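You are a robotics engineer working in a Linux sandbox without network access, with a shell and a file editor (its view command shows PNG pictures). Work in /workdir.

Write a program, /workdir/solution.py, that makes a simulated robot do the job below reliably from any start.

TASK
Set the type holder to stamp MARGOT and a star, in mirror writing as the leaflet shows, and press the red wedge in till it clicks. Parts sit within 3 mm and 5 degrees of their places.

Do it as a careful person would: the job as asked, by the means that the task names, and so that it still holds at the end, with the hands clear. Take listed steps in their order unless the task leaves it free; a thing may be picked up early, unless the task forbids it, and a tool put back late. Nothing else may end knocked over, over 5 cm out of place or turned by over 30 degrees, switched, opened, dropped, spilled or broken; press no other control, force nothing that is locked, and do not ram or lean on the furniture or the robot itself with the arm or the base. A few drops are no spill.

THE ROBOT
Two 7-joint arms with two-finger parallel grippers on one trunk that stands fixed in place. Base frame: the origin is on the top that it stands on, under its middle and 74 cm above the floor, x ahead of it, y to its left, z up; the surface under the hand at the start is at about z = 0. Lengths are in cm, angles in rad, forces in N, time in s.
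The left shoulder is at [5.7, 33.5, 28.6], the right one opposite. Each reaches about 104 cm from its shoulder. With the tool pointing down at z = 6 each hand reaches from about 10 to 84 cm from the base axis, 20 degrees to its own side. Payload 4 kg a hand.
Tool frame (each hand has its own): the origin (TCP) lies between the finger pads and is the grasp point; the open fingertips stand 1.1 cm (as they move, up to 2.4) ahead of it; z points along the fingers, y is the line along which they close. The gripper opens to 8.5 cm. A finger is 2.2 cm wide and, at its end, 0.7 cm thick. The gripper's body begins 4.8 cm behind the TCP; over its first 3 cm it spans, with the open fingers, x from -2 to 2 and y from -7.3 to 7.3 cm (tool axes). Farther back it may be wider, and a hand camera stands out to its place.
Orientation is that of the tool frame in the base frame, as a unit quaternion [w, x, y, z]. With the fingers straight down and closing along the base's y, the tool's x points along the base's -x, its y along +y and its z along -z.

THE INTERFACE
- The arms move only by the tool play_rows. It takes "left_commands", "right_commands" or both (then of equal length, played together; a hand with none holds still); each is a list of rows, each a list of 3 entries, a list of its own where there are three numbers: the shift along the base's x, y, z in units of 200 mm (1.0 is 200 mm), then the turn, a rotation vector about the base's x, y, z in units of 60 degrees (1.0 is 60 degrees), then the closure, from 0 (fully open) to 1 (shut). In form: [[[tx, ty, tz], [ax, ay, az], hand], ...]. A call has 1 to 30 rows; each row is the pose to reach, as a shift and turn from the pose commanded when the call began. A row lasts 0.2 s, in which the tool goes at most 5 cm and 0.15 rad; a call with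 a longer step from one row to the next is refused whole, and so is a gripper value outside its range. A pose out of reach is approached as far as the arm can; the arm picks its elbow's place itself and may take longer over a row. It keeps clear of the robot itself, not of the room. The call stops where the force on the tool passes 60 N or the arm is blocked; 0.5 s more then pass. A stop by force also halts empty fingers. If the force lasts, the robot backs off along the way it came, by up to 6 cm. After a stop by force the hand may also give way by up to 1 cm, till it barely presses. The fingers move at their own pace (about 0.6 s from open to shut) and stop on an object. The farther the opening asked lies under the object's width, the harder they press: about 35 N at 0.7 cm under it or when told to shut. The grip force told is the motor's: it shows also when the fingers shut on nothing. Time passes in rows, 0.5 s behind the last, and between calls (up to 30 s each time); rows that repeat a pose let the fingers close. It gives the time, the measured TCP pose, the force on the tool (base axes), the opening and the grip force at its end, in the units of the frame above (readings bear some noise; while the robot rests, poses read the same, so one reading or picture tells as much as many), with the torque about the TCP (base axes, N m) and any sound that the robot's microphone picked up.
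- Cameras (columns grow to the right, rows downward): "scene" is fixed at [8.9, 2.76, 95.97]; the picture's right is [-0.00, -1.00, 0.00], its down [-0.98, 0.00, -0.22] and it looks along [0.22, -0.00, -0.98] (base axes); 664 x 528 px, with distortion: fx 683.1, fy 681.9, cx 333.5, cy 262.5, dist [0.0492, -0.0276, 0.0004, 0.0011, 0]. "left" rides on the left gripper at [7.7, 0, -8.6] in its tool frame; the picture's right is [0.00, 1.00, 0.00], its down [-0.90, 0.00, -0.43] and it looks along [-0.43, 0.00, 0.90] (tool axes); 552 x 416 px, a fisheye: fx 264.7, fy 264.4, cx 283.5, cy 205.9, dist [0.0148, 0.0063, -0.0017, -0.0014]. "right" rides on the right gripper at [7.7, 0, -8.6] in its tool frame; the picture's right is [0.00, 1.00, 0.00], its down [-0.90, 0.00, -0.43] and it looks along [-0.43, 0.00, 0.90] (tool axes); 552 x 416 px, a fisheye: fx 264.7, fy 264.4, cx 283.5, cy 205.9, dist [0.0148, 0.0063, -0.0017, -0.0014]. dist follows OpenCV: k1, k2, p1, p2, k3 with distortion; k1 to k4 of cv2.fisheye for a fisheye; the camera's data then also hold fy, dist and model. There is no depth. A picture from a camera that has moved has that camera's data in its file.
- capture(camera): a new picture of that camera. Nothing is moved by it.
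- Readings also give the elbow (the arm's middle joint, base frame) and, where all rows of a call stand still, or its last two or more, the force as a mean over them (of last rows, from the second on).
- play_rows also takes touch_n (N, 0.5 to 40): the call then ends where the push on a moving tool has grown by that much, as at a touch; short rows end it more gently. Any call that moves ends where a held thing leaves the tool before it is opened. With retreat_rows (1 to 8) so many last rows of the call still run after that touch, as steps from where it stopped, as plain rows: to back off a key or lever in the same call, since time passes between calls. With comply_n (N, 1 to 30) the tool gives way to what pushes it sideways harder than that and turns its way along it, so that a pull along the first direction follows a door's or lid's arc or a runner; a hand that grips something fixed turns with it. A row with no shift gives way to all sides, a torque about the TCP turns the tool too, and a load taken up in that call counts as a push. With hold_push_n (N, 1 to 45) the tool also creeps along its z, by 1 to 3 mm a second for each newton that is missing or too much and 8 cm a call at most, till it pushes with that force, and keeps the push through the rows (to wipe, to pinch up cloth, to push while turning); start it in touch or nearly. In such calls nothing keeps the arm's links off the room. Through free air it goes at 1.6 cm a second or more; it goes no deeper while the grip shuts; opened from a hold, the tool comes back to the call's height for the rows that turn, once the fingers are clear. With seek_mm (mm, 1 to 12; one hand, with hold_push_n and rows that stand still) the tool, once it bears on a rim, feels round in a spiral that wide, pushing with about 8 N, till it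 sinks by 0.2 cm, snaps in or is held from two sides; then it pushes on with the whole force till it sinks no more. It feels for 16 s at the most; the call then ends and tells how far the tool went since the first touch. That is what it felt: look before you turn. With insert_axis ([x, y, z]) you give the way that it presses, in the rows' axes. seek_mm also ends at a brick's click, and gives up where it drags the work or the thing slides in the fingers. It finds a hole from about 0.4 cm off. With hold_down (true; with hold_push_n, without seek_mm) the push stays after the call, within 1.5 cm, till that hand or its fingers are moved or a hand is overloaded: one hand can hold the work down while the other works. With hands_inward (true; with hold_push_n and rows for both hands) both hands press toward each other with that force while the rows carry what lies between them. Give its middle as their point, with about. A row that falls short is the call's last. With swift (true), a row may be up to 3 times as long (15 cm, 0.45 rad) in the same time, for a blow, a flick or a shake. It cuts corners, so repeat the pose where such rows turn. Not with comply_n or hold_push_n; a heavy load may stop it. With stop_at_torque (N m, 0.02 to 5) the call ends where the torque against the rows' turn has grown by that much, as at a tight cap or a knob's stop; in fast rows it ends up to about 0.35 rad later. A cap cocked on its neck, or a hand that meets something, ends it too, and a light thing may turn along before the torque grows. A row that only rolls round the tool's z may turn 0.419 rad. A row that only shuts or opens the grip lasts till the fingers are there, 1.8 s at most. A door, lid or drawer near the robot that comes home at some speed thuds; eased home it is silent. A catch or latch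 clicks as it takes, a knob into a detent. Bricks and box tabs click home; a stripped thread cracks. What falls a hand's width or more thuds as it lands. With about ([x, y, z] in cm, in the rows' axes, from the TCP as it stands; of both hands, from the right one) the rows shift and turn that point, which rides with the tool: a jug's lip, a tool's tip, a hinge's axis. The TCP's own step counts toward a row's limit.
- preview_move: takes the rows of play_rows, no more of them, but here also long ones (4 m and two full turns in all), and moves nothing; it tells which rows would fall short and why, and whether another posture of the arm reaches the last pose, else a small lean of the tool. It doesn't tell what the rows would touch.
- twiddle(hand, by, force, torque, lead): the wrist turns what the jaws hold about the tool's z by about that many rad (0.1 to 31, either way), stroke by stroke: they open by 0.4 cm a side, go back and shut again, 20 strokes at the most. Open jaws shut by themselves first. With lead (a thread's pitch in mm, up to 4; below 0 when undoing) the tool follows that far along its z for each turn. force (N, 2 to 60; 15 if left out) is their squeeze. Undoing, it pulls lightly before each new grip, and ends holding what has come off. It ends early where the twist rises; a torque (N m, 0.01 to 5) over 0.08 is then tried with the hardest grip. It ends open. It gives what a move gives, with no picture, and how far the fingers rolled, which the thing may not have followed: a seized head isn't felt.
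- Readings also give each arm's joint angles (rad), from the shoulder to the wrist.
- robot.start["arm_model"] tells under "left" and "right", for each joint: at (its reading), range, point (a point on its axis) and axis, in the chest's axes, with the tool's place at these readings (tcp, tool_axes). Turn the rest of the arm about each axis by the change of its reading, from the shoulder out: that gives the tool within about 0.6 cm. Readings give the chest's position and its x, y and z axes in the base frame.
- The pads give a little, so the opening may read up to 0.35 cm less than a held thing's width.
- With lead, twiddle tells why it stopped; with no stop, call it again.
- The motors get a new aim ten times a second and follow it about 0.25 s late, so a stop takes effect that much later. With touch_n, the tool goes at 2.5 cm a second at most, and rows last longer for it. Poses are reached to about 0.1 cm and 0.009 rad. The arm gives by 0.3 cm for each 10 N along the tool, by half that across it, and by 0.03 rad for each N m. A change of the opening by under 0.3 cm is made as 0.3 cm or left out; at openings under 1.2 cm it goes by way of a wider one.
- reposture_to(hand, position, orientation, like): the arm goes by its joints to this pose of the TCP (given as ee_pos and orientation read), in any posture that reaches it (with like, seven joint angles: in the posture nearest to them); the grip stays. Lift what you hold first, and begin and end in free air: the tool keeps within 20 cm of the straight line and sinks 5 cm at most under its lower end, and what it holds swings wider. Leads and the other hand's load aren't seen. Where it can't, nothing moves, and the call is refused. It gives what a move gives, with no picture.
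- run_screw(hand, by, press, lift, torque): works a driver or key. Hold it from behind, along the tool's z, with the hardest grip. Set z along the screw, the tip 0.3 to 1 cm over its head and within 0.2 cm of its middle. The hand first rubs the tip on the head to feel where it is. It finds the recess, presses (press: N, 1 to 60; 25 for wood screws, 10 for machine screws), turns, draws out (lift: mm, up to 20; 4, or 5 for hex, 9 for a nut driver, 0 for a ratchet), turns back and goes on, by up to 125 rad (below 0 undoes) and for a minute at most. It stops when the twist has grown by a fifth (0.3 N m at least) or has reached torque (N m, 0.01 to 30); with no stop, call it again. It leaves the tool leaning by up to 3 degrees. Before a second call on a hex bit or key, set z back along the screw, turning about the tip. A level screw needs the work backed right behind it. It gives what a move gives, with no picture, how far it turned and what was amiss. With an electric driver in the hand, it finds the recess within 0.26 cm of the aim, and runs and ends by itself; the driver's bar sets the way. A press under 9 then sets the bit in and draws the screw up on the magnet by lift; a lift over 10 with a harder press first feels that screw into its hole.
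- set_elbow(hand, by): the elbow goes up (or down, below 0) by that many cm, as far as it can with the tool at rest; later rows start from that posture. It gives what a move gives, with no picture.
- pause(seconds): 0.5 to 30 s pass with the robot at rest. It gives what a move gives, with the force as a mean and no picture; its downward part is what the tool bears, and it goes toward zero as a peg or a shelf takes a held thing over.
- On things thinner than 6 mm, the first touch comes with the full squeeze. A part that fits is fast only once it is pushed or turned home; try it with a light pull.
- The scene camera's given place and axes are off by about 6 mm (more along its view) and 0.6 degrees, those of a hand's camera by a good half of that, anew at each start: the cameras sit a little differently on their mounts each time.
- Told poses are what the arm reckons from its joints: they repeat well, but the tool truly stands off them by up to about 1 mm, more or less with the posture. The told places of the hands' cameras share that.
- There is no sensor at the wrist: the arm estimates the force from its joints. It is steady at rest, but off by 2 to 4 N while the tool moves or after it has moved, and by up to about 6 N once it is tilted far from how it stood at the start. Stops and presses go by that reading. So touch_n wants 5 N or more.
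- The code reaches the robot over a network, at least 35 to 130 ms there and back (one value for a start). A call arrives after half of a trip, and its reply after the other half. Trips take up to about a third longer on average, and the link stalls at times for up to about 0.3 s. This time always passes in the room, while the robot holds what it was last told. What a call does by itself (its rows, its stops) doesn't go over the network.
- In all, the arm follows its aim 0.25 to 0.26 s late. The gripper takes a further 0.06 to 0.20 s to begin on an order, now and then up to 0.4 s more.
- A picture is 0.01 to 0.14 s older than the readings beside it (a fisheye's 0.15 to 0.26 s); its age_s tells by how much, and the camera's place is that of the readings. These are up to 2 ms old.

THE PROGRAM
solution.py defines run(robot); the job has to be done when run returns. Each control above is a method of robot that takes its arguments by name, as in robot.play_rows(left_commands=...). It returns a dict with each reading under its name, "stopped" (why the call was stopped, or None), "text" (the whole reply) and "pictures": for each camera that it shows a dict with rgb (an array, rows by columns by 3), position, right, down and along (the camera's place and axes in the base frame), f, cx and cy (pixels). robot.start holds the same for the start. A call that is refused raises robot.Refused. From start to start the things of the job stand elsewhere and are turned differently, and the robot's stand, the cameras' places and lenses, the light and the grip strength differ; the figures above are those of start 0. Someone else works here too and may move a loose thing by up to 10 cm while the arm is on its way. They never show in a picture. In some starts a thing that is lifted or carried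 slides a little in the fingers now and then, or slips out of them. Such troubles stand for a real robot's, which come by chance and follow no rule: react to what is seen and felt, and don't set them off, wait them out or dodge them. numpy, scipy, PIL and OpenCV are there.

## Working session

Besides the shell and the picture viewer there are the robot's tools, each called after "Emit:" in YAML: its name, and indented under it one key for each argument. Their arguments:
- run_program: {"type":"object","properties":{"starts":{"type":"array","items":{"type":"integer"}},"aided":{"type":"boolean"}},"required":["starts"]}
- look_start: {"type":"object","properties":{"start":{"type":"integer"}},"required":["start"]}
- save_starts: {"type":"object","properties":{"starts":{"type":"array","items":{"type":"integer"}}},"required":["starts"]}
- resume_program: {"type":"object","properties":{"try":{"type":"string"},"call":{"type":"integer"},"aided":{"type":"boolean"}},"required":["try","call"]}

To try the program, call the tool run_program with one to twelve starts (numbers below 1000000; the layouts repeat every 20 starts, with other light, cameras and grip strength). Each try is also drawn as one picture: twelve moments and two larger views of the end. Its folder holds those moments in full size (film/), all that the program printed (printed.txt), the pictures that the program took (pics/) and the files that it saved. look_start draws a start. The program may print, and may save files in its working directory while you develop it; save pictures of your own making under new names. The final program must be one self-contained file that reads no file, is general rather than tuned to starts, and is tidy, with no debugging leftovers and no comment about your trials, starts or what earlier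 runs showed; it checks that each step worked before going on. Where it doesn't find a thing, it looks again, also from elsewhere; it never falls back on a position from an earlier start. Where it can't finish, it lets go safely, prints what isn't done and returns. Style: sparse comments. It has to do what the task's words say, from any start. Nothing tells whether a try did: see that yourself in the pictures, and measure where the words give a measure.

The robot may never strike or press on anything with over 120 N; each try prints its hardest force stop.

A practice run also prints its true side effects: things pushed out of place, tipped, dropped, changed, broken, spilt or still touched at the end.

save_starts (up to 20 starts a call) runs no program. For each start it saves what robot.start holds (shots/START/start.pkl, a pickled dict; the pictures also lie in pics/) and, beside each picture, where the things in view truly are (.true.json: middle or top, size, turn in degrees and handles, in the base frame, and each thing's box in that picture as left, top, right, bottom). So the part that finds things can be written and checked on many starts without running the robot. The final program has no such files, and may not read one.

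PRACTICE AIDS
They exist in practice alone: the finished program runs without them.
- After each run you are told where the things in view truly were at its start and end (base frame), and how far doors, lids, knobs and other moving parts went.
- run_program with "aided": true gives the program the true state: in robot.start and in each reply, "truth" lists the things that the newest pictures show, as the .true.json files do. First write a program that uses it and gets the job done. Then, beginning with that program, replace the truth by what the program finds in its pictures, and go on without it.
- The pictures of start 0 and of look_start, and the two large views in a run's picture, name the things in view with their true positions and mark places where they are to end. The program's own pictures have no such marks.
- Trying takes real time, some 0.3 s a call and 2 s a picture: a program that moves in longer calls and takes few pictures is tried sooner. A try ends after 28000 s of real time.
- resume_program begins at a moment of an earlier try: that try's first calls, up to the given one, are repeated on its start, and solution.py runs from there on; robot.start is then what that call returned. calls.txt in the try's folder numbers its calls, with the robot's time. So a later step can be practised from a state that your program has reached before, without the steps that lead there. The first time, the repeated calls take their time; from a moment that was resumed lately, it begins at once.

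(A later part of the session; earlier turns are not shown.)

```bash
cd /workdir/src; wc -l *; cat a_base.py b_body.py c_view.py
```

```text
   86 a_base.py
   75 b_body.py
   85 c_view.py
   58 d_room.py
  230 e_fit.py
  226 f_find.py
  229 g_move.py
  144 h_table.py
  624 i_job.py
 1757 total
"""Set a type holder for "MARGOT" and a star, in mirror writing, and lock the row with the red wedge.

Lengths are in cm and angles in rad. A pose is a Pose(p, R) in the base frame.
"""
from collections import namedtuple
from contextlib import suppress
from itertools import product

import cv2
import numpy as np
from scipy import ndimage
from scipy.spatial.transform import Rotation

# The leaflet's order, from the handle on.
ROW = ['spacer', 'star', 'T', 'O', 'G', 'R', 'A', 'M', 'spacer', 'wedge']
TYPE_WIDTH = dict(star=2.2, T=1.4, O=2.0, G=1.8, R=1.6, A=1.9, M=2.3, K=1.6, L=1.3)
SIZE = {name: np.array([width, 2.2, 2.5]) for name, width in TYPE_WIDTH.items()}
SIZE.update(spacer=np.array([1.2, 2.2, 2.2]), wedge=np.array([1.4, 2.8, 2.2]))
REVERSIBLE = ('spacer', 'O', 'wedge')
RELIEF = 0.13

# The holder's frame lies on the table under the channel's handle end; x runs along the channel.
CHANNEL, POCKET, END_WALL, HALF_WIDTH = 17.2, 16.5, 0.8, 2.1
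FLOOR, RIM = 0.8, 2.0

X, Y, Z = np.eye(3)
RNG = np.random.default_rng(0)


class Trouble(Exception):
    """A step did not work and has to be planned anew."""


class Blocked(Trouble):
    """The arm can't do a step in the way that was chosen."""


class Pose(namedtuple('Pose', 'p R')):
    def __matmul__(self, other):
        return Pose(self.p + self.R @ other.p, self.R @ other.R)

    def inverse(self):
        return Pose(-self.R.T @ self.p, self.R.T)

    def at(self, points):
        return self.p + np.asarray(points) @ self.R.T

    def shifted(self, by):
        return Pose(self.p + by, self.R)

    def raised_to(self, z):
        return self.shifted(max(z - self.p[2], 0) * Z)


def turn(vector):
    return Rotation.from_rotvec(vector).as_matrix()


def turn_between(start, end):
    return Rotation.from_matrix(end @ np.swapaxes(start, -1, -2)).as_rotvec()


def unit(v):
    return v / np.maximum(np.linalg.norm(v, axis=-1, keepdims=True), 1e-9)


def bearing(v):
    return np.arctan2(v[1], v[0])


def flat_pose(x, y, z, yaw):
    return Pose(np.array([x, y, z], float), turn(yaw * Z))


def hand_axes(heading, tilt=0.0):
    """Fingers down, the camera looking toward heading; a positive tilt lifts the camera."""
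    return turn(heading * Z) @ turn(tilt * Y) @ np.diag([-1.0, 1.0, -1.0])


def fingertip(opening):
    """How far the fingertips stand ahead of the TCP."""
    return np.sqrt(5.7 ** 2 - (opening / 2 - 0.6) ** 2) - 3.32


def extent(name, R):
    return np.abs(R) @ SIZE[name]


STROKE = 8.55


def hand_balls(opening):
    """The gripper as balls (x, y, z, radius) in the tool frame."""
    y, z = opening / 2, fingertip(opening)
    finger = [(x, y + 0.35, z - 0.38, 0.38) for x in (-0.75, 0, 0.75)]
    finger += [(x, y + 0.4, z - 1.4, 0.55) for x in (-0.6, 0.6)]
    finger += [(x, y + 0.65, z - 2.7, 0.8) for x in (-0.5, 0.5)]
    finger += [(x, 0.5 * y + 1.0, z - 5.4, 1.3) for x in (-0.9, 0.9)]
    finger += [(0, y + 1.6, z - 4.5, 1.6), (0, 0.6 * y + 3.7, 0.6 * z - 5.2, 1.6), (0, 0.3 * y + 4.9, -5.5, 1.5),
               (0, 5.8, -7.0, 1.7), (0, 3.4, -8.0, 2.4), (5, 2.2, -17, 3.0)]
    middle = [(0, 0, -8, 3.2), (0, 0, -11.5, 4.0), (8.2, 0, -9.7, 2.2), (5.5, 0, -12, 2.0), (0, 0, -16, 4.5)]
    return np.array(finger + [(a, -b, c, r) for a, b, c, r in finger] + middle)


class Chain:
    """An arm's kinematics, for many postures at once."""
    LINKS = [(1, 3, 0.4, 6.0), (1, 3, 0.6, 6.0), (1, 3, 0.8, 6.0), (1, 3, 1.0, 7.5), (3, 5, 0.25, 5.5),
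             (3, 5, 0.5, 5.0), (3, 5, 0.75, 5.0), (3, 5, 1.0, 6.0), (5, 6, 0.35, 5.0), (5, 6, 0.65, 4.5)]

    def __init__(self, start, side):
        model = start['arm_model'][side]
        chest = Pose(np.array(start['chest position']), np.array(start['chest axes']).T)
        self.zero = np.array(model['at'])
        self.low, self.high = np.array(model['range']).T
        self.points = chest.at(model['point'])
        self.axes = unit(np.array(model['axis']) @ chest.R.T)
        self.cross = np.cross(np.eye(3), self.axes[:, None])
        self.tool = chest @ Pose(np.array(model['tcp']), np.array(model['tool_axes']).T)
        self.column = np.array([[*self.points[1, :2], z, 6.5] for z in (3, 9, 15, 21, 28.5)])

    def forward(self, q):
        angle = (q - self.zero)[:, :, None, None]
        turns = np.eye(3) + np.sin(angle) * self.cross + (1 - np.cos(angle)) * (self.cross @ self.cross)
        R, shift, joints, axes = np.tile(np.eye(3), (len(q), 1, 1)), 0, [], []
        for i, point in enumerate(self.points):
            joints.append(R @ point + shift)
            axes.append(R @ self.axes[i])
            R = R @ turns[:, i]
            shift = joints[-1] - R @ point
        return R @ self.tool.p + shift, R @ self.tool.R, np.stack(joints, 1), np.stack(axes, 1)

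    def toward(self, q, pose, steps, damping=1e-6):
        """Least joint motion to the pose, which is also how the controller follows rows."""
        for _ in range(steps):
            p, R, joints, axes = self.forward(q)
            J = np.concatenate([np.cross(axes, p[:, None] - joints) / 100, axes], 2)
            error = np.concatenate([(pose.p - p) / 100, turn_between(R, pose.R)], 1)
            dq = (J @ np.linalg.solve(J.transpose(0, 2, 1) @ J + damping * np.eye(6), error[..., None]))[..., 0]
            q = q + dq / np.maximum(np.abs(dq).max(1, keepdims=True) / 0.6, 1)
        return q, np.linalg.norm(error, axis=1)

    def postures(self, pose, near):
        seeds = RNG.uniform([-2.6, 0.2, -2.6, 0.8, -1.5, 0.6, -3], [2.6, 1.4, 2.6, 2.3, 1.5, 1.9, 3], (60, 7))
        seeds[:24] = near + np.linspace(0, 1, 24)[:, None] * RNG.normal(0, 0.8, (24, 7))
        q, error = self.toward(seeds, pose, 22, 1e-4)
        q = (q + np.pi) % (2 * np.pi) - np.pi
        return q[(error < 1e-3) & self.comfortable(q)]

    def comfortable(self, q):
        within = np.all((q > self.low + 0.05) & (q < self.high - 0.05), -1)
        return within & (q[..., 3] > 0.45) & (np.abs(q[..., 5]) > 0.25)

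    def balls(self, q, hand):
        p, R, joints, _ = self.forward(q)
        links = np.stack([joints[:, a] * (1 - s) + joints[:, b] * s for a, b, s, _ in self.LINKS], 1)
        centres = np.concatenate([links, p[:, None] + hand[:, :3] @ R.transpose(0, 2, 1)], 1)
        return centres, np.r_[[link[3] for link in self.LINKS], hand[:, 3]]

    def body(self, q, opening):
        centres, radii = self.balls(q[None], hand_balls(opening))
        return np.vstack([np.c_[centres[0], radii], self.column])


# The robot's middle stand: foot, bracket, the pole that leans back, and its head.
MAST = np.array([(3.2 * np.cos(a), 3.2 * np.sin(a), 2.2, 2.6) for a in np.arange(0, 6.2, 0.7)] +
                [(x, y, 8.0, 2.1) for x in np.arange(-11.2, 6, 2.1) for y in (-1.6, 1.6)] +
                [(-0.23 * z, 0, 9.5 + z, 2.6) for z in np.arange(0, 72, 2.6)] + [(-12, 0, 92, 14)])


class Camera:
    """A camera's corrections: of its colours, from the paper and walls in a wide view, and of its place and turn."""
    WHITE = np.array([1.05, 1, 0.9])

    def __init__(self, picture):
        colours = cv2.blur(picture['rgb'], (5, 5))[::4, ::4].reshape(-1, 3).astype(float)
        colours = colours[(colours.max(1) < 245) & (colours.min(1) > 25)]
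        pale = colours[colours[:, 2] >= np.percentile(colours[:, 2], 80)]
        self.gains = np.float32(np.clip(self.WHITE / np.median(pale / pale[:, 1:2], 0), 0.75, 1.3))
        self.mount = np.zeros(6)


class View:
    """A camera's picture, without the parts that the hiders (balls) cover."""

    def __init__(self, picture, camera, hiders):
        self.picture, self.mount = picture, camera.mount
        self.rgb = cv2.GaussianBlur(picture['rgb'] * camera.gains, (0, 0), 0.6)
        self.told = Pose(np.array(picture['position']),
                         np.stack([picture[k] for k in ('right', 'down', 'along')], 1))
        rows, columns = self.rgb.shape[:2]
        self.clear = np.zeros((rows, columns), np.uint8)
        cv2.circle(self.clear, (round(picture['cx']), round(picture['cy'])), round(1.04 * picture['f']), 1, -1)
        self.clear[:3] = self.clear[-3:] = self.clear[:, :3] = self.clear[:, -3:] = 0
        around = np.linspace(0, 2 * np.pi, 16, endpoint=False)[:, None]
        for ball in hiders:
            ray = ball[:3] - self.told.p
            distance = np.linalg.norm(ray)
            if distance > 1.2 * ball[3] and ray @ self.told.R[:, 2] > -ball[3]:
                a = unit(np.cross(ray, self.told.R[:, 1] + 0.01))
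                ring = (np.cos(around) * a + np.sin(around) * np.cross(unit(ray), a)) * 1.1 * ball[3]
                cv2.fillConvexPoly(self.clear, self.pixels(ball[:3] + ring).round().astype(np.int32), 0)

    @property
    def eye(self):
        return self.told @ Pose(self.mount[:3], turn(self.mount[3:]))

    def pixels(self, points):
        c, k = self.picture, [float(v) for v in self.picture['dist']]
        eye = self.eye
        local = ((points - eye.p) @ eye.R).astype(np.float32)
        radius = np.hypot(local[..., 0], local[..., 1]) + 1e-9
        angle = np.arctan2(radius, local[..., 2])
        if c['model'] != 'fisheye':
            angle, k = np.tan(np.minimum(angle, 1.2)), [k[0], k[1], k[4], 0]
        square = np.minimum(angle * angle, 2.0)
        scale = angle * (1 + square * (k[0] + square * (k[1] + square * (k[2] + square * k[3])))) / radius
        return local[..., :2] * scale[..., None] * np.float32([c['f'], c['fy']]) + np.float32([c['cx'], c['cy']])

    def read(self, image, points, how):
        pixels = self.pixels(points)
        values = cv2.remap(image, pixels.reshape(len(points), -1, 2), None, how)
        return values.reshape(pixels.shape[:-1] + image.shape[2:])

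    def colours(self, points):
        return self.read(self.rgb, points, cv2.INTER_CUBIC)

    def shows(self, points):
        return self.read(self.clear, points, cv2.INTER_NEAREST) > 0

    def detail(self, points):
        """Pixels per cm on a level surface there."""
        ray = self.eye.p - points
        return self.picture['f'] * ray[..., 2] / np.sum(ray * ray, -1)

    def at_height(self, point, z):
        ray = point - self.eye.p
        return point + ray * (z - point[2]) / ray[2]


def level_grid(x0, x1, y0, y1, pitch, z):
    x, y = np.meshgrid(np.arange(x0, x1, pitch), np.arange(y0, y1, pitch), indexing='ij')
    return np.stack([x, y, np.full_like(x, z, dtype=float)], -1)


def morph(image, how, size):
    return cv2.morphologyEx(image, how, np.ones((size, size), np.uint8))
```

```bash
cd /workdir/src; cat i_job.py
```

```text
GRIP_HEIGHT, CARRY_HEIGHT, APPROACH = 3.72, 8.1, 5.5
LANDING_GAP, PROUD, JAW_PLAY, SQUEEZE, NARROW = 0.7, 0.15, 1.2, 0.8, 0.6
NUDGES = [(0, 0), (0, 0), (0, 0.04), (0, -0.04), (0.3, 0.08), (0.3, -0.08)]
WEDGE_NUDGES = [(0, 0), (0, 0), (0.17, 0), (-0.17, 0), (0, 0.12), (0, -0.12)]

# The hand's pose in the base frame and in the part's. The part goes to rest, a pose on the table, or else to the holder.
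Step = namedtuple('Step', 'arm grasp grip rest')
Load = namedtuple('Load', 'thing grip')


def width_across(name, pose, hand):
    return float(np.abs(hand.R[:, 1] @ pose.R) @ SIZE[name])


def backed_off(hand):
    return hand.shifted(-APPROACH * hand.R[:, 2])


def carried(hand):
    return hand.shifted((CARRY_HEIGHT - GRIP_HEIGHT) * Z - hand.R[:, 2] * [4, 4, 0])


def setting_grasps(name, pose):
    """Grasps from above that leave the face toward the handle standing a little out of the fingers."""
    width, _, height = SIZE[name]
    ahead = 0 if name == 'wedge' else 1.1 + PROUD - width / 2
    for flip, heading in product((0, np.pi)[:1 + (name in REVERSIBLE)], (0, np.pi)):
        grip = Pose(np.array([ahead, 0, GRIP_HEIGHT - height / 2]), hand_axes(heading))
        yield pose @ flat_pose(0, 0, 0, flip) @ grip, grip


def grasp_on_table(name, pose, way, tilt=0, ahead=0.0):
    """The hand looks along way, is tilted by so many degrees and has its fingertips ahead of the part's middle."""
    height, R = extent(name, pose.R)[2], hand_axes(bearing(way), np.radians(tilt))
    tip = pose.p + ahead * way + (max(height - 1.35, 0.25 + 1.1 * abs(R[2, 0])) - height / 2) * Z
    return Pose(tip - fingertip(2) * R[:, 2], R)


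def tipping_grasps(name, pose):
    """Grasps for a quarter turn about the fingers' closing line that stands a lying part up, and that turn."""
    ways = [-pose.R[:, 2]] if abs(pose.R[2, 2]) < 0.5 else level_axes(pose)
    for (sign, tilt), way in product(((1, -30), (1, -18), (-1, 60)), ways):
        ahead = -sign * max(0.45, 1.25 - np.abs(way @ pose.R) @ SIZE[name] / 2)
        yield grasp_on_table(name, pose, sign * way, tilt, ahead), turn(np.pi / 2 * np.cross(Z, way))


def shifting_grasps(name, pose):
    """Grasps for moving a part as it rests: square to its sides if there is room, else from any side."""
    ways = level_axes(pose)
    options = [(way, tilt, 0) for tilt in (0, 15, -15, 30, -30, 45) for way in ways]
    options += [(turn(yaw * Z) @ way, 0, ahead) for yaw in (0, 0.26, -0.26, 0.52, -0.52, 0.78)
                for ahead in (0.7, -0.7, 0) for way in ways]
    return [(grasp_on_table(name, pose, *option), np.eye(3)) for option in options]


class Job:
    def __init__(self, robot):
        self.robot, self.room = robot, Room()
        self.arms = [Arm(robot, side) for side in ('left', 'right')]
        self.planner, self.table = Planner(self.room), Table(self.room)
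        self.arm, self.hint, self.failed = self.arms[0], None, []

    def partner(self, arm):
        return self.arms[arm is self.arms[0]]

    def arms_in_turn(self):
        return self.arm, self.partner(self.arm)

    def other_body(self, arm):
        """The other arm as it will stand while this one works."""
        other = self.partner(arm)
        return other.body() if other.parked else other.chain.body(other.parking, 3.4)

    # Looking

    def view_of(self, picture, camera):
        return View(picture, camera, np.vstack([arm.body() for arm in self.arms] + [MAST[:-1]]))

    def look(self, arm):
        return self.view_of(self.robot.capture(camera=arm.side)['pictures'][arm.side], arm.camera)

    def get_bearings(self):
        pictures = self.robot.start['pictures']
        views = [self.view_of(pictures[arm.side], arm.camera) for arm in self.arms]
        for view in views + [self.view_of(pictures['scene'], Camera(pictures['scene']))]:
            self.room.add(view)
        self.room.find_walls()
        self.room.find_leaflets()
        for view in views:
            self.table.take_in(view, holder=True)
        for arm in self.arms:
            with suppress(Blocked):
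                self.travel(arm, Visit([arm.aim.raised_to(34)], arm.opening, []))
            arm.jaws(3.4)
            arm.parking = self.parking_posture(arm)
        if self.table.holder and self.table.holder.pose.at(CHANNEL / 2 * X)[1] < -14:
            self.arm = self.arms[1]

    def go_above(self, spot, height, headings=None, arms=None):
        """Brings a hand's camera above a spot; returns the arm that got there, if any."""
        for arm in arms or self.arms_in_turn():
            for heading in headings or arm.heading + np.pi / 4 * np.array([0, 1, -1, 2, -2, 4]):
                R = hand_axes(heading)
                visit = Visit([Pose(np.array([*spot[:2], height]) - R @ [7.7, 0, -8.6], R)], 3.4, self.table.boxes(1))
                if self.try_to_go(arm, visit):
                    return arm
        return None

    def look_from(self, spot, height, headings=None, arms=None):
        arm = self.go_above(spot, height, headings, arms)
        if arm:
            view = self.look(arm)
            self.room.add(view)
            self.room.find_leaflets()
            self.table.take_in(view, holder=True)
        return arm

    def follow_hint(self, done):
        """Looks where something was last seen or dropped."""
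        spot, self.hint = self.hint, None
        if spot is not None and not done():
            self.look_from(spot, 27)
        if spot is not None and not done():
            self.look_from(spot + 9 * unit((Planner.HUB - spot) * [1, 1, 0]), 32)

    def search(self, done):
        """Follows the hint, then looks wherever the table is least well seen, until done()."""
        table, grid = self.table, self.room.grid
        self.follow_hint(done)
        wanted = (grid[..., 0] > 1) & (grid[..., 0] < 58) & (grid[..., 1] > self.room.right + 7) & (grid[..., 1] < 38)
        wanted &= self.room.gaps > 1
        for height in (34, 25):
            spots = [np.array(spot) for spot in product((11, 26, 42), (-46, -28, -10, 10, 26))]
            while spots and not done():
                unseen = grid[wanted & (table.seen < 200 / height)][:, :2]
                gains = [np.sum(np.linalg.norm(unseen - spot, axis=1) < height / 2) for spot in spots]
                if max(gains) < 20:
                    break
                self.look_from(spots.pop(int(np.argmax(gains))), height)
            if done():
                return
            table.seen *= 0.6
        table.doubted.clear()

    def locate(self, name):
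        def found():
            return name not in self.table.missing()

        if not found():
            self.table.lost, spot = name, self.hint
            self.follow_hint(found)
            if not found() and spot is not None:
                self.pick_off_holder(name, spot)
            self.search(found)
        if not self.table.named(name):
            raise Trouble(f'the {name} is not to be found')
        return self.table.named(name)[0]

    def locate_holder(self):
        if self.table.holder is None:
            self.search(lambda: self.table.holder)
        if self.table.holder is None:
            raise Trouble('the holder is not to be found')

    def calibrate(self, arm):
        """Two pictures of the same types from opposite sides show how the camera really sits."""
        middle = Planner.HUB + 4 * arm.outward * Y
        marks = sorted((thing.pose.p for thing in self.table.things if thing.name in TYPE_WIDTH),
                       key=lambda p: apart(p, middle))
        spot = np.clip(np.mean(marks[:3] or [middle], 0), middle - [5, 14, 0], middle + [5, 14, 0])
        self.look_from(spot, 27, arms=[arm])
        self.look_from(spot, 24, [arm.heading + np.pi + turned for turned in (0, 0.6, -0.6, 1.2, -1.2)], [arm])
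        arm.calibrated = True

    def inspect(self, arm, thing):
        """Measures the thing from close by; forgets it if it isn't there."""
        expected, view = thing.pose, self.look(arm)
        shown = not thing.studied and thing in self.table.take_in(view)
        if thing.readable:
            spread = on_level(0.1 if shown else 0.3, 0.06 * (thing.name != 'O'))
            pose, rating = fit(view, thing.pose, glyph_probe(thing.name), spread)
            pose, there = square_up(view, thing.name, pose), rating > 0.78
        else:
            pose, rating = fit_body(view, thing.name, thing.pose, 0.2, 0.08)
            there = is_block(view, thing.name, pose, rating + 1.8 * (thing.detail > 10))
        if not there or thing not in self.table.things:
            self.table.doubt(thing)
            self.hint = expected.p
            return False
        if thing.name == 'wedge':
            pose = best_end(view, pose, 0.33 * thing.studied)
            thing.studied |= abs(pose.R[2, 2]) > 0.9
        thing.pose, thing.detail = pose, view.detail(pose.p)
        return True

    def study(self, thing):
        """Finds out where a lying wedge has its foot, or a tumbled type its face."""
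        arm = next(filter(None, (self.go_above(thing.pose.p, height) for height in (17, 21, 25))), None)
        if arm and not self.inspect(arm, thing):
            return
        if thing.name in TYPE_WIDTH:
            thing.pose = self.find_face(thing.name, thing.pose)
        thing.studied = True

    def find_face(self, name, pose):
        """Looks at a tumbled type from around; if no side is its face, it stands on that."""
        first = bearing(level_axes(pose)[0]) + np.pi / 4
        for way in first + np.pi / 2 * np.array([0, 2, 1, 3]):
            headings = sorted((way + np.pi / 2, way - np.pi / 2), key=lambda h: -np.cos(h - self.arm.heading))
            arm = self.go_above(pose.p + 14 * turn(way * Z) @ X, 16, headings)
            found = arm and read_side(self.look(arm), name, pose)
            if found:
                return found
        return pose

    # Moving

    def postures(self, arm, visit, near=None):
        return self.planner.postures(arm, visit, self.other_body(arm), arm.q if near is None else near)

    def parking_visits(self, arm):
        for place in ((27, 37, 44), (30, 32, 46), (34, 27, 48), (36, 22, 56)):
            for heading in arm.heading + np.pi / 4 * np.array([0, 1, -1, 2, -2, 4]):
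                yield Visit([Pose(np.array(place) * [1, arm.outward, 1.0], hand_axes(heading))], 3.4, [])

    def parking_posture(self, arm):
        for visit in self.parking_visits(arm):
            q = self.planner.postures(arm, visit, self.partner(arm).chain.column, arm.q)
            if len(q):
                return q[0]
        return arm.q

    def park(self, arm):
        for visit in self.parking_visits(arm):
            if len(self.planner.postures(arm, visit, self.partner(arm).body(), arm.q)):
                with suppress(Blocked):
                    self.travel(arm, visit)
                    break
        arm.parked = True

    def go(self, arm, visit):
        if not self.partner(arm).parked:
            self.park(self.partner(arm))
        self.arm, arm.parked = arm, False
        self.travel(arm, visit)

    def try_to_go(self, arm, visit):
        if len(self.postures(arm, visit)):
            with suppress(Blocked):
                self.go(arm, visit)
                return True
        return False

    def travel(self, arm, visit):
        stop = None
        for _ in range(3):
            legs = self.planner.route(arm, visit, self.table.boxes(0.4), self.partner(arm).body())
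            if not arm.load:
                arm.set_jaws(visit.opening)
            legs[-1] += [visit.poses[0]] * 2
            for leg in legs:
                stop = arm.play(leg) if isinstance(leg, list) else arm.repose(leg)
                self.check_load(arm)
                if stop:
                    break
            else:
                return
        raise Blocked(stop)

    def check_load(self, arm):
        if arm.load and not arm.holds:
            raise Trouble('the part has slipped')

    # Choosing how to take a part

    def taking(self, thing, grasp):
        opening = width_across(thing.name, thing.pose, grasp) + JAW_PLAY
        return Visit([backed_off(grasp), grasp, carried(grasp)], opening, self.table.boxes(0.1, thing))

    def setting(self, index, grip):
        """From a pose that shows one of the holder's ends, over the slot and down into it."""
        holder = self.table.holder.pose
        landing = slot(index, LANDING_GAP) @ grip
        sight = np.clip(landing.p[0], *((6, 13) if grip.R[0, 0] > 0 else (4.2, 11.2)))
        poses = [carried(landing).shifted((sight - landing.p[0]) * X), carried(landing), landing]
        return Visit([holder @ pose for pose in poses], SIZE[ROW[index]][1] + 0.9, [])

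    def putting(self, thing, grip, rest):
        hand = rest @ grip
        opening = width_across(thing.name, rest, hand) + JAW_PLAY
        return Visit([carried(hand), hand, backed_off(hand)], opening, self.table.boxes(0.3, thing))

    def has_failed(self, arm, grasp, direct):
        return any(step.arm is arm and (step.rest is None) == direct and np.sum(step.grasp.R * grasp.R) > 2.95
                   and apart(step.grasp.p, grasp.p) < 2 for step in self.failed)

    def direct_step(self, thing, index):
        """The easiest way for one hand to take the thing and set it."""
        options = []
        for arm, (grasp, grip) in product(self.arms, setting_grasps(thing.name, thing.pose)):
            taking = [] if self.has_failed(arm, grasp, True) else self.postures(arm, self.taking(thing, grasp))
            setting = self.postures(arm, self.setting(index, grip), taking[0]) if len(taking) else []
            if len(setting):
                strain = sum(self.planner.strain(arm, q[0], self.other_body(arm)) for q in (taking, setting))
                cost = effort(taking[0], arm.q) + effort(setting[0], taking[0]) + strain + 2.5 * (arm is not self.arm)
                options.append((cost, Step(arm, grasp, grip, None)))
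        return min(options, key=lambda option: option[0])[1] if options else None

    def table_step(self, thing, index, grasps):
        for (grasp, swing), arm in product(grasps(thing.name, thing.pose), self.arms_in_turn()):
            taking = [] if self.has_failed(arm, grasp, False) else self.postures(arm, self.taking(thing, grasp))
            grip = thing.pose.inverse() @ grasp
            for rest in self.resting_places(arm, thing, grip, swing, taking[0]) if len(taking) else []:
                if self.can_go_on(thing, rest, index):
                    return Step(arm, grasp, grip, rest)
        return None

    def resting_places(self, arm, thing, grip, swing, near):
        spots = self.table.free_spots(thing)
        for spot, yaw in product(spots[np.r_[:min(len(spots), 3), 3:len(spots):5]], (0, 0.8, -0.8, 1.6, -1.6, 3.1)):
            R = turn(yaw * Z) @ swing @ thing.pose.R
            rest = Pose(spot + extent(thing.name, R)[2] / 2 * Z, R)
            if len(self.postures(arm, self.putting(thing, grip, rest), near)):
                yield rest

    def can_go_on(self, thing, rest, index):
        before, thing.pose = thing.pose, rest
        if thing.upright:
            fine = self.direct_step(thing, index) is not None
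        else:
            grasp, _ = next(tipping_grasps(thing.name, rest))
            fine = any(len(self.postures(arm, self.taking(thing, grasp))) for arm in self.arms)
        thing.pose = before
        return fine

    def choose(self, thing, index):
        step = self.direct_step(thing, index) if thing.upright else self.table_step(thing, index, tipping_grasps)
        step = step or self.table_step(thing, index, shifting_grasps)
        if step is None:
            self.failed.clear()
            self.table.doubt(thing)
            self.hint = thing.pose.p
            raise Trouble(f'the {thing.name} is out of reach')
        return step

    # Handling

    def advance(self, index):
        """Does the next step toward setting the row's part; returns whether it has been set."""
        name = ROW[index]
        self.locate_holder()
        thing = self.locate(name)
        if name != 'spacer' and not thing.upright and not thing.studied:
            self.study(thing)
            return False
        step = self.choose(thing, index)
        if not step.arm.calibrated:
            self.calibrate(step.arm)
            return False
        try:
            if not self.take(thing, step):
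                return False
            if step.rest:
                self.put_down(step.arm, step.rest)
                return False
            self.insert(step.arm, index)
        except Blocked:
            self.failed.append(step)
            raise
        if not self.in_place(index):
            self.hint = self.table.holder.pose.at(slot(index).p)
            raise Trouble(f'the {name} is not in its place')
        return True

    def take(self, thing, step):
        """Takes the thing up, unless a last look shows that the plan no longer suits."""
        arm, planned = step.arm, thing.pose
        self.go(arm, self.taking(thing, step.grasp))
        if not self.inspect(arm, thing):
            self.failed.append(step)
            return False
        flips = (0, np.pi) if thing.name in REVERSIBLE and thing.upright else (0,)
        change = min((thing.pose @ flat_pose(0, 0, 0, flip) @ planned.inverse() for flip in flips),
                     key=lambda pose: -np.trace(pose.R))
        grasp = change @ step.grasp
        visit = self.taking(thing, grasp)
        moved = apart(thing.pose.p, planned.p)
        if moved > 1.2 or np.trace(change.R) < 2.94:
            return False
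        if not self.planner.serves(arm, arm.q[None], Visit([arm.aim] + visit.poses, *visit[1:]),
                                   self.other_body(arm), -0.08)[0]:
            if moved > 0.15:
                return False
            raise Blocked('there is no room for the grasp')
        thing.pose = grasp @ step.grip.inverse()
        self.grab(arm, thing, grasp)
        return True

    def grab(self, arm, thing, grasp):
        width = width_across(thing.name, thing.pose, grasp)
        along = grasp.R[:, 2]
        arm.move(grasp.shifted(-2.2 * along), 1.7)
        thing.mark = object()
        if arm.feel(grasp, 0.45, 9):
            arm.move(backed_off(grasp), 2)
            raise Blocked('the fingers met something')
        square = np.abs(grasp.R[:, 1] @ thing.pose.R).max() > 0.99
        arm.jaws(width - SQUEEZE if square else NARROW)
        if not arm.holds or square and abs(arm.opening - width) > 0.13:
            found = arm.opening
            arm.jaws(width + JAW_PLAY)
            arm.move(backed_off(grasp), 2)
            thing.studied = False
            raise Trouble(f'the jaws found {found:.2f} cm instead of {width:.2f}')
        held = grasp.inverse() @ thing.pose
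        if thing.name == 'wedge' and thing.upright:
            seen = arm.pose.inverse().at(fit_gripped(self.look(arm), thing.pose, arm.pose))
            held = held.shifted(np.clip(seen - held.p, -0.3, 0.3) * X)
        arm.load = Load(thing, held.inverse())
        self.table.forget(thing)
        arm.move(carried(grasp), 1.5)
        self.check_load(arm)

    def let_go(self, arm, opening, away):
        arm.jaws(opening)
        arm.load = None
        arm.move(away, 2, rest=2)

    def put_down(self, arm, rest):
        thing = arm.load.thing
        visit = self.putting(thing, arm.load.grip, rest)
        self.go(arm, visit)
        hand = visit.poses[1]
        arm.move(hand.shifted(1.1 * Z), 1.2)
        if arm.feel(hand.shifted(-0.1 * Z), 0.25):
            arm.move(arm.aim.shifted(0.08 * Z))
        self.check_load(arm)
        self.let_go(arm, arm.opening + JAW_PLAY, backed_off(arm.aim))
        thing.pose, thing.detail, thing.studied = rest, 5.0, False
        self.table.things.append(thing)

    def track_holder(self, view):
        """Measures the holder anew; returns whether it is about where it was."""
        before = self.table.holder.pose
        pose, rating, _ = fit_holder(view, before, 0.25)
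        if rating < 3.5:
            found = find_holder(view, self.room)
            if found is None:
                self.table.holder, self.hint = None, before.at(CHANNEL / 2 * X)
                self.locate_holder()
                return False
            pose = found.pose
        self.table.holder.pose = pose
        return max(apart(pose.at(u * X), before.at(u * X)) for u in (0, CHANNEL)) < 0.8

    def measure_held(self, arm, view, name, grip):
        """The held part in the tool frame, and how that shifts for each cm that it has slid out."""
        held, top = grip.inverse(), SIZE[name][2] / 2 * Z
        held = held.shifted(fingers_middle(view, arm.pose, arm.opening) * Y)
        if name not in TYPE_WIDTH:
            return held, np.zeros(3)
        pose = arm.pose @ held
        for spread in ([0.2, 0.03, 0.2, 0, 0.03, 0], [0.04, 0.02, 0.05, 0, 0.02, 0]):
            pose, rating = fit(view, pose, glyph_probe(name), spread, arm.pose.R, rounds=5)
        if rating < 0.7:
            raise Trouble(f'the {name} sits askew in the fingers')
        eye, face = arm.pose.inverse().at([view.eye.p, pose.at(top)])
        ray = (face - eye) / (face - eye)[2]
        return held.shifted(((face + ray * (held.at(top) - face)[2]) - held.at(top)) * X), ray * X

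    def lower_into(self, arm, landing, play):
        """Lowers the held part, within play along and across; returns how far above the landing it touched down."""
        above = landing.shifted((RIM - FLOOR + 0.55) * Z)
        offset = np.zeros(3)
        for _ in range(3):
            arm.move(landing.raised_to(max(arm.aim.p[2], above.p[2] + 1.2)).shifted(offset), 1.5)
            arm.play(glide(arm.aim, above.shifted(offset + 0.9 * Z), 0.8) +
                     glide(above.shifted(offset + 0.9 * Z), above.shifted(offset), 0.3))
            error = (arm.pose.p - above.p) @ landing.R[:, :2]
            if np.all(np.abs(error) < play):
                break
            offset = offset - 0.8 * landing.R[:, :2] @ (error * (np.abs(error) > 0.5 * np.array(play)))
        self.check_load(arm)
        arm.feel(landing.shifted(offset - 0.7 * Z), 0.2)
        self.check_load(arm)
        return arm.pose.p[2] - landing.p[2]

    def insert(self, arm, index):
        name, grip = ROW[index], arm.load.grip
        nudges = list(WEDGE_NUDGES if name == 'wedge' else NUDGES)
        for _ in range(9):
            self.go(arm, self.setting(index, grip))
            view = self.look(arm)
            if not self.track_holder(view):
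                continue
            held, slip = self.measure_held(arm, view, name, grip)
            place = self.table.holder.pose @ slot(index, LANDING_GAP)
            landing = place.shifted(place.R @ [*nudges.pop(0), 0]) @ held.inverse()
            arm.heard.clear()
            high = self.lower_into(arm, landing, (0.06, 0.04) if name == 'wedge' else (0.3, 0.025))
            if name == 'wedge' and high < 1.8 and self.press(arm, landing):
                break
            if name != 'wedge' and high < 0.8:
                self.close_up(arm, index, held.shifted(slip * max(high, 0)))
                break
            arm.move(arm.aim.raised_to(CARRY_HEIGHT), 1.5)
            if not nudges:
                raise Blocked(f'the {name} does not go into the holder')
        else:
            raise Trouble('the holder does not stay put')
        self.let_go(arm, SIZE[name][1] + 0.9, arm.aim.raised_to(9.5))

    def close_up(self, arm, index, held):
        """Slides the held part along the channel up to the row; the last one takes out the row's slack."""
        holder = self.table.holder.pose
        home = holder @ slot(index, -0.15 if ROW[index + 1] == 'wedge' else -0.03) @ held.inverse()
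        start = arm.aim.shifted(0.12 * Z)
        way = ((home.p - arm.pose.p) @ holder.R[:, 0]) * holder.R[:, 0]
        arm.play([start] + glide(start, start.shifted(way), 0.2))

    def press(self, arm, landing):
        """Pushes the wedge harder step by step while it sinks, then eases off; returns whether it clicked."""
        def under(depth):
            return Pose(arm.aim.p * [1, 1, 0] + (arm.pose.p[2] - depth) * Z, arm.aim.R)

        for depth in (0.9, 1.1, 1.4, 1.7, 2.0):
            arm.play(glide(arm.aim, under(depth), 0.25), give=2.5)
            if arm.clicked or arm.push > 40 or arm.pose.p[2] > landing.p[2] + 0.8:
                break
        arm.move(under(0.15), 0.3)
        return arm.clicked

    def in_place(self, index):
        """Whether the part shows in its slot, from where the hand is or else from above."""
        holder = self.table.holder
        for height in (None, 18, 23):
            arm = self.go_above(holder.pose.at(slot(index).p), height) if height else self.arm
            if arm:
                view = self.look(arm)
                pose, rating, _ = fit_holder(view, holder.pose, 0.1)
                if rating > 3.5:
                    holder.pose = pose
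                if stands_at(view, ROW[index], holder.pose @ slot(index)):
                    return True
        return False

    def pick_off_holder(self, name, spot):
        """Pinches along the holder, just over its rim and its row, for a part that fell near; lays it on the table."""
        holder, end = self.table.holder.pose, row_length(self.table.filled)
        near = holder.inverse().at(spot)
        if abs(near[1]) > 9 or abs(near[0] - CHANNEL / 2) > 17:
            return
        places = [(x, 0, RIM + 0.1) for x in np.arange(end + 1.55 if end else 0, CHANNEL + 1, 1.3)]
        places += [(x, 0, FLOOR + 2.65) for x in np.arange(0, end + 0.8 if end else 0, 1.3)]
        for place in sorted(places, key=lambda place: abs(place[0] - near[0])):
            arm = self.pinch(holder, place)
            if arm and arm.holds:
                bottom = arm.aim.p - (fingertip(2) + 0.25) * Z
                thing = Thing(name, Pose(bottom + SIZE[name][2] / 2 * Z, holder.R))
                arm.load = Load(thing, thing.pose.inverse() @ arm.aim)
                arm.move(carried(arm.aim), 1.0)
                self.check_load(arm)
                return self.free_hand()

    def pinch(self, holder, place):
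        for arm in self.arms_in_turn():
            for heading in sorted((0, np.pi), key=lambda h: -np.cos(bearing(holder.R[:, 0]) + h - arm.heading)):
                grasp = holder @ Pose(place + fingertip(2) * Z, hand_axes(heading))
                visit = Visit([grasp.shifted(2.5 * Z), grasp, carried(grasp)], 6.5, self.table.boxes(0, holder=False))
                if self.try_to_go(arm, visit) and not arm.feel(grasp, 0.5, 9):
                    arm.jaws(NARROW)
                    if not arm.holds:
                        arm.jaws(visit.opening)
                    return arm
        return None

    def free_hand(self):
        arm = self.arm
        if arm.load and arm.holds:
            thing, grip = arm.load
            self.put_down(arm, next(self.resting_places(arm, thing, grip, np.eye(3), arm.q), thing.pose))
        elif arm.load:
            arm.load, self.hint = None, arm.pose.p
            arm.jaws(3.4)
            arm.move(arm.aim.raised_to(CARRY_HEIGHT))

    def set_part(self, index):
        troubles = 0
        for _ in range(40):
            try:
                self.free_hand()
                if self.advance(index):
                    return
            except Trouble as error:
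                print(f'{ROW[index]}: {error}')
                troubles += 1
                if troubles == 7:
                    break
        raise Trouble(f'the {ROW[index]} could not be set')

    def do(self):
        self.get_bearings()
        self.search(lambda: not self.table.missing())
        for index in range(len(ROW)):
            self.set_part(index)
            self.table.count_in()

    def finish(self):
        with suppress(Trouble, self.robot.Refused):
            self.free_hand()
        with suppress(Trouble, self.robot.Refused):
            self.park(self.arm)


def run(robot):
    job = Job(robot)
    try:
        job.do()
        print('The row is set and the wedge has clicked.')
    except (Trouble, robot.Refused) as error:
        print(f'Not set: {", ".join(ROW[job.table.filled:])} ({error}).')
    job.finish()
```

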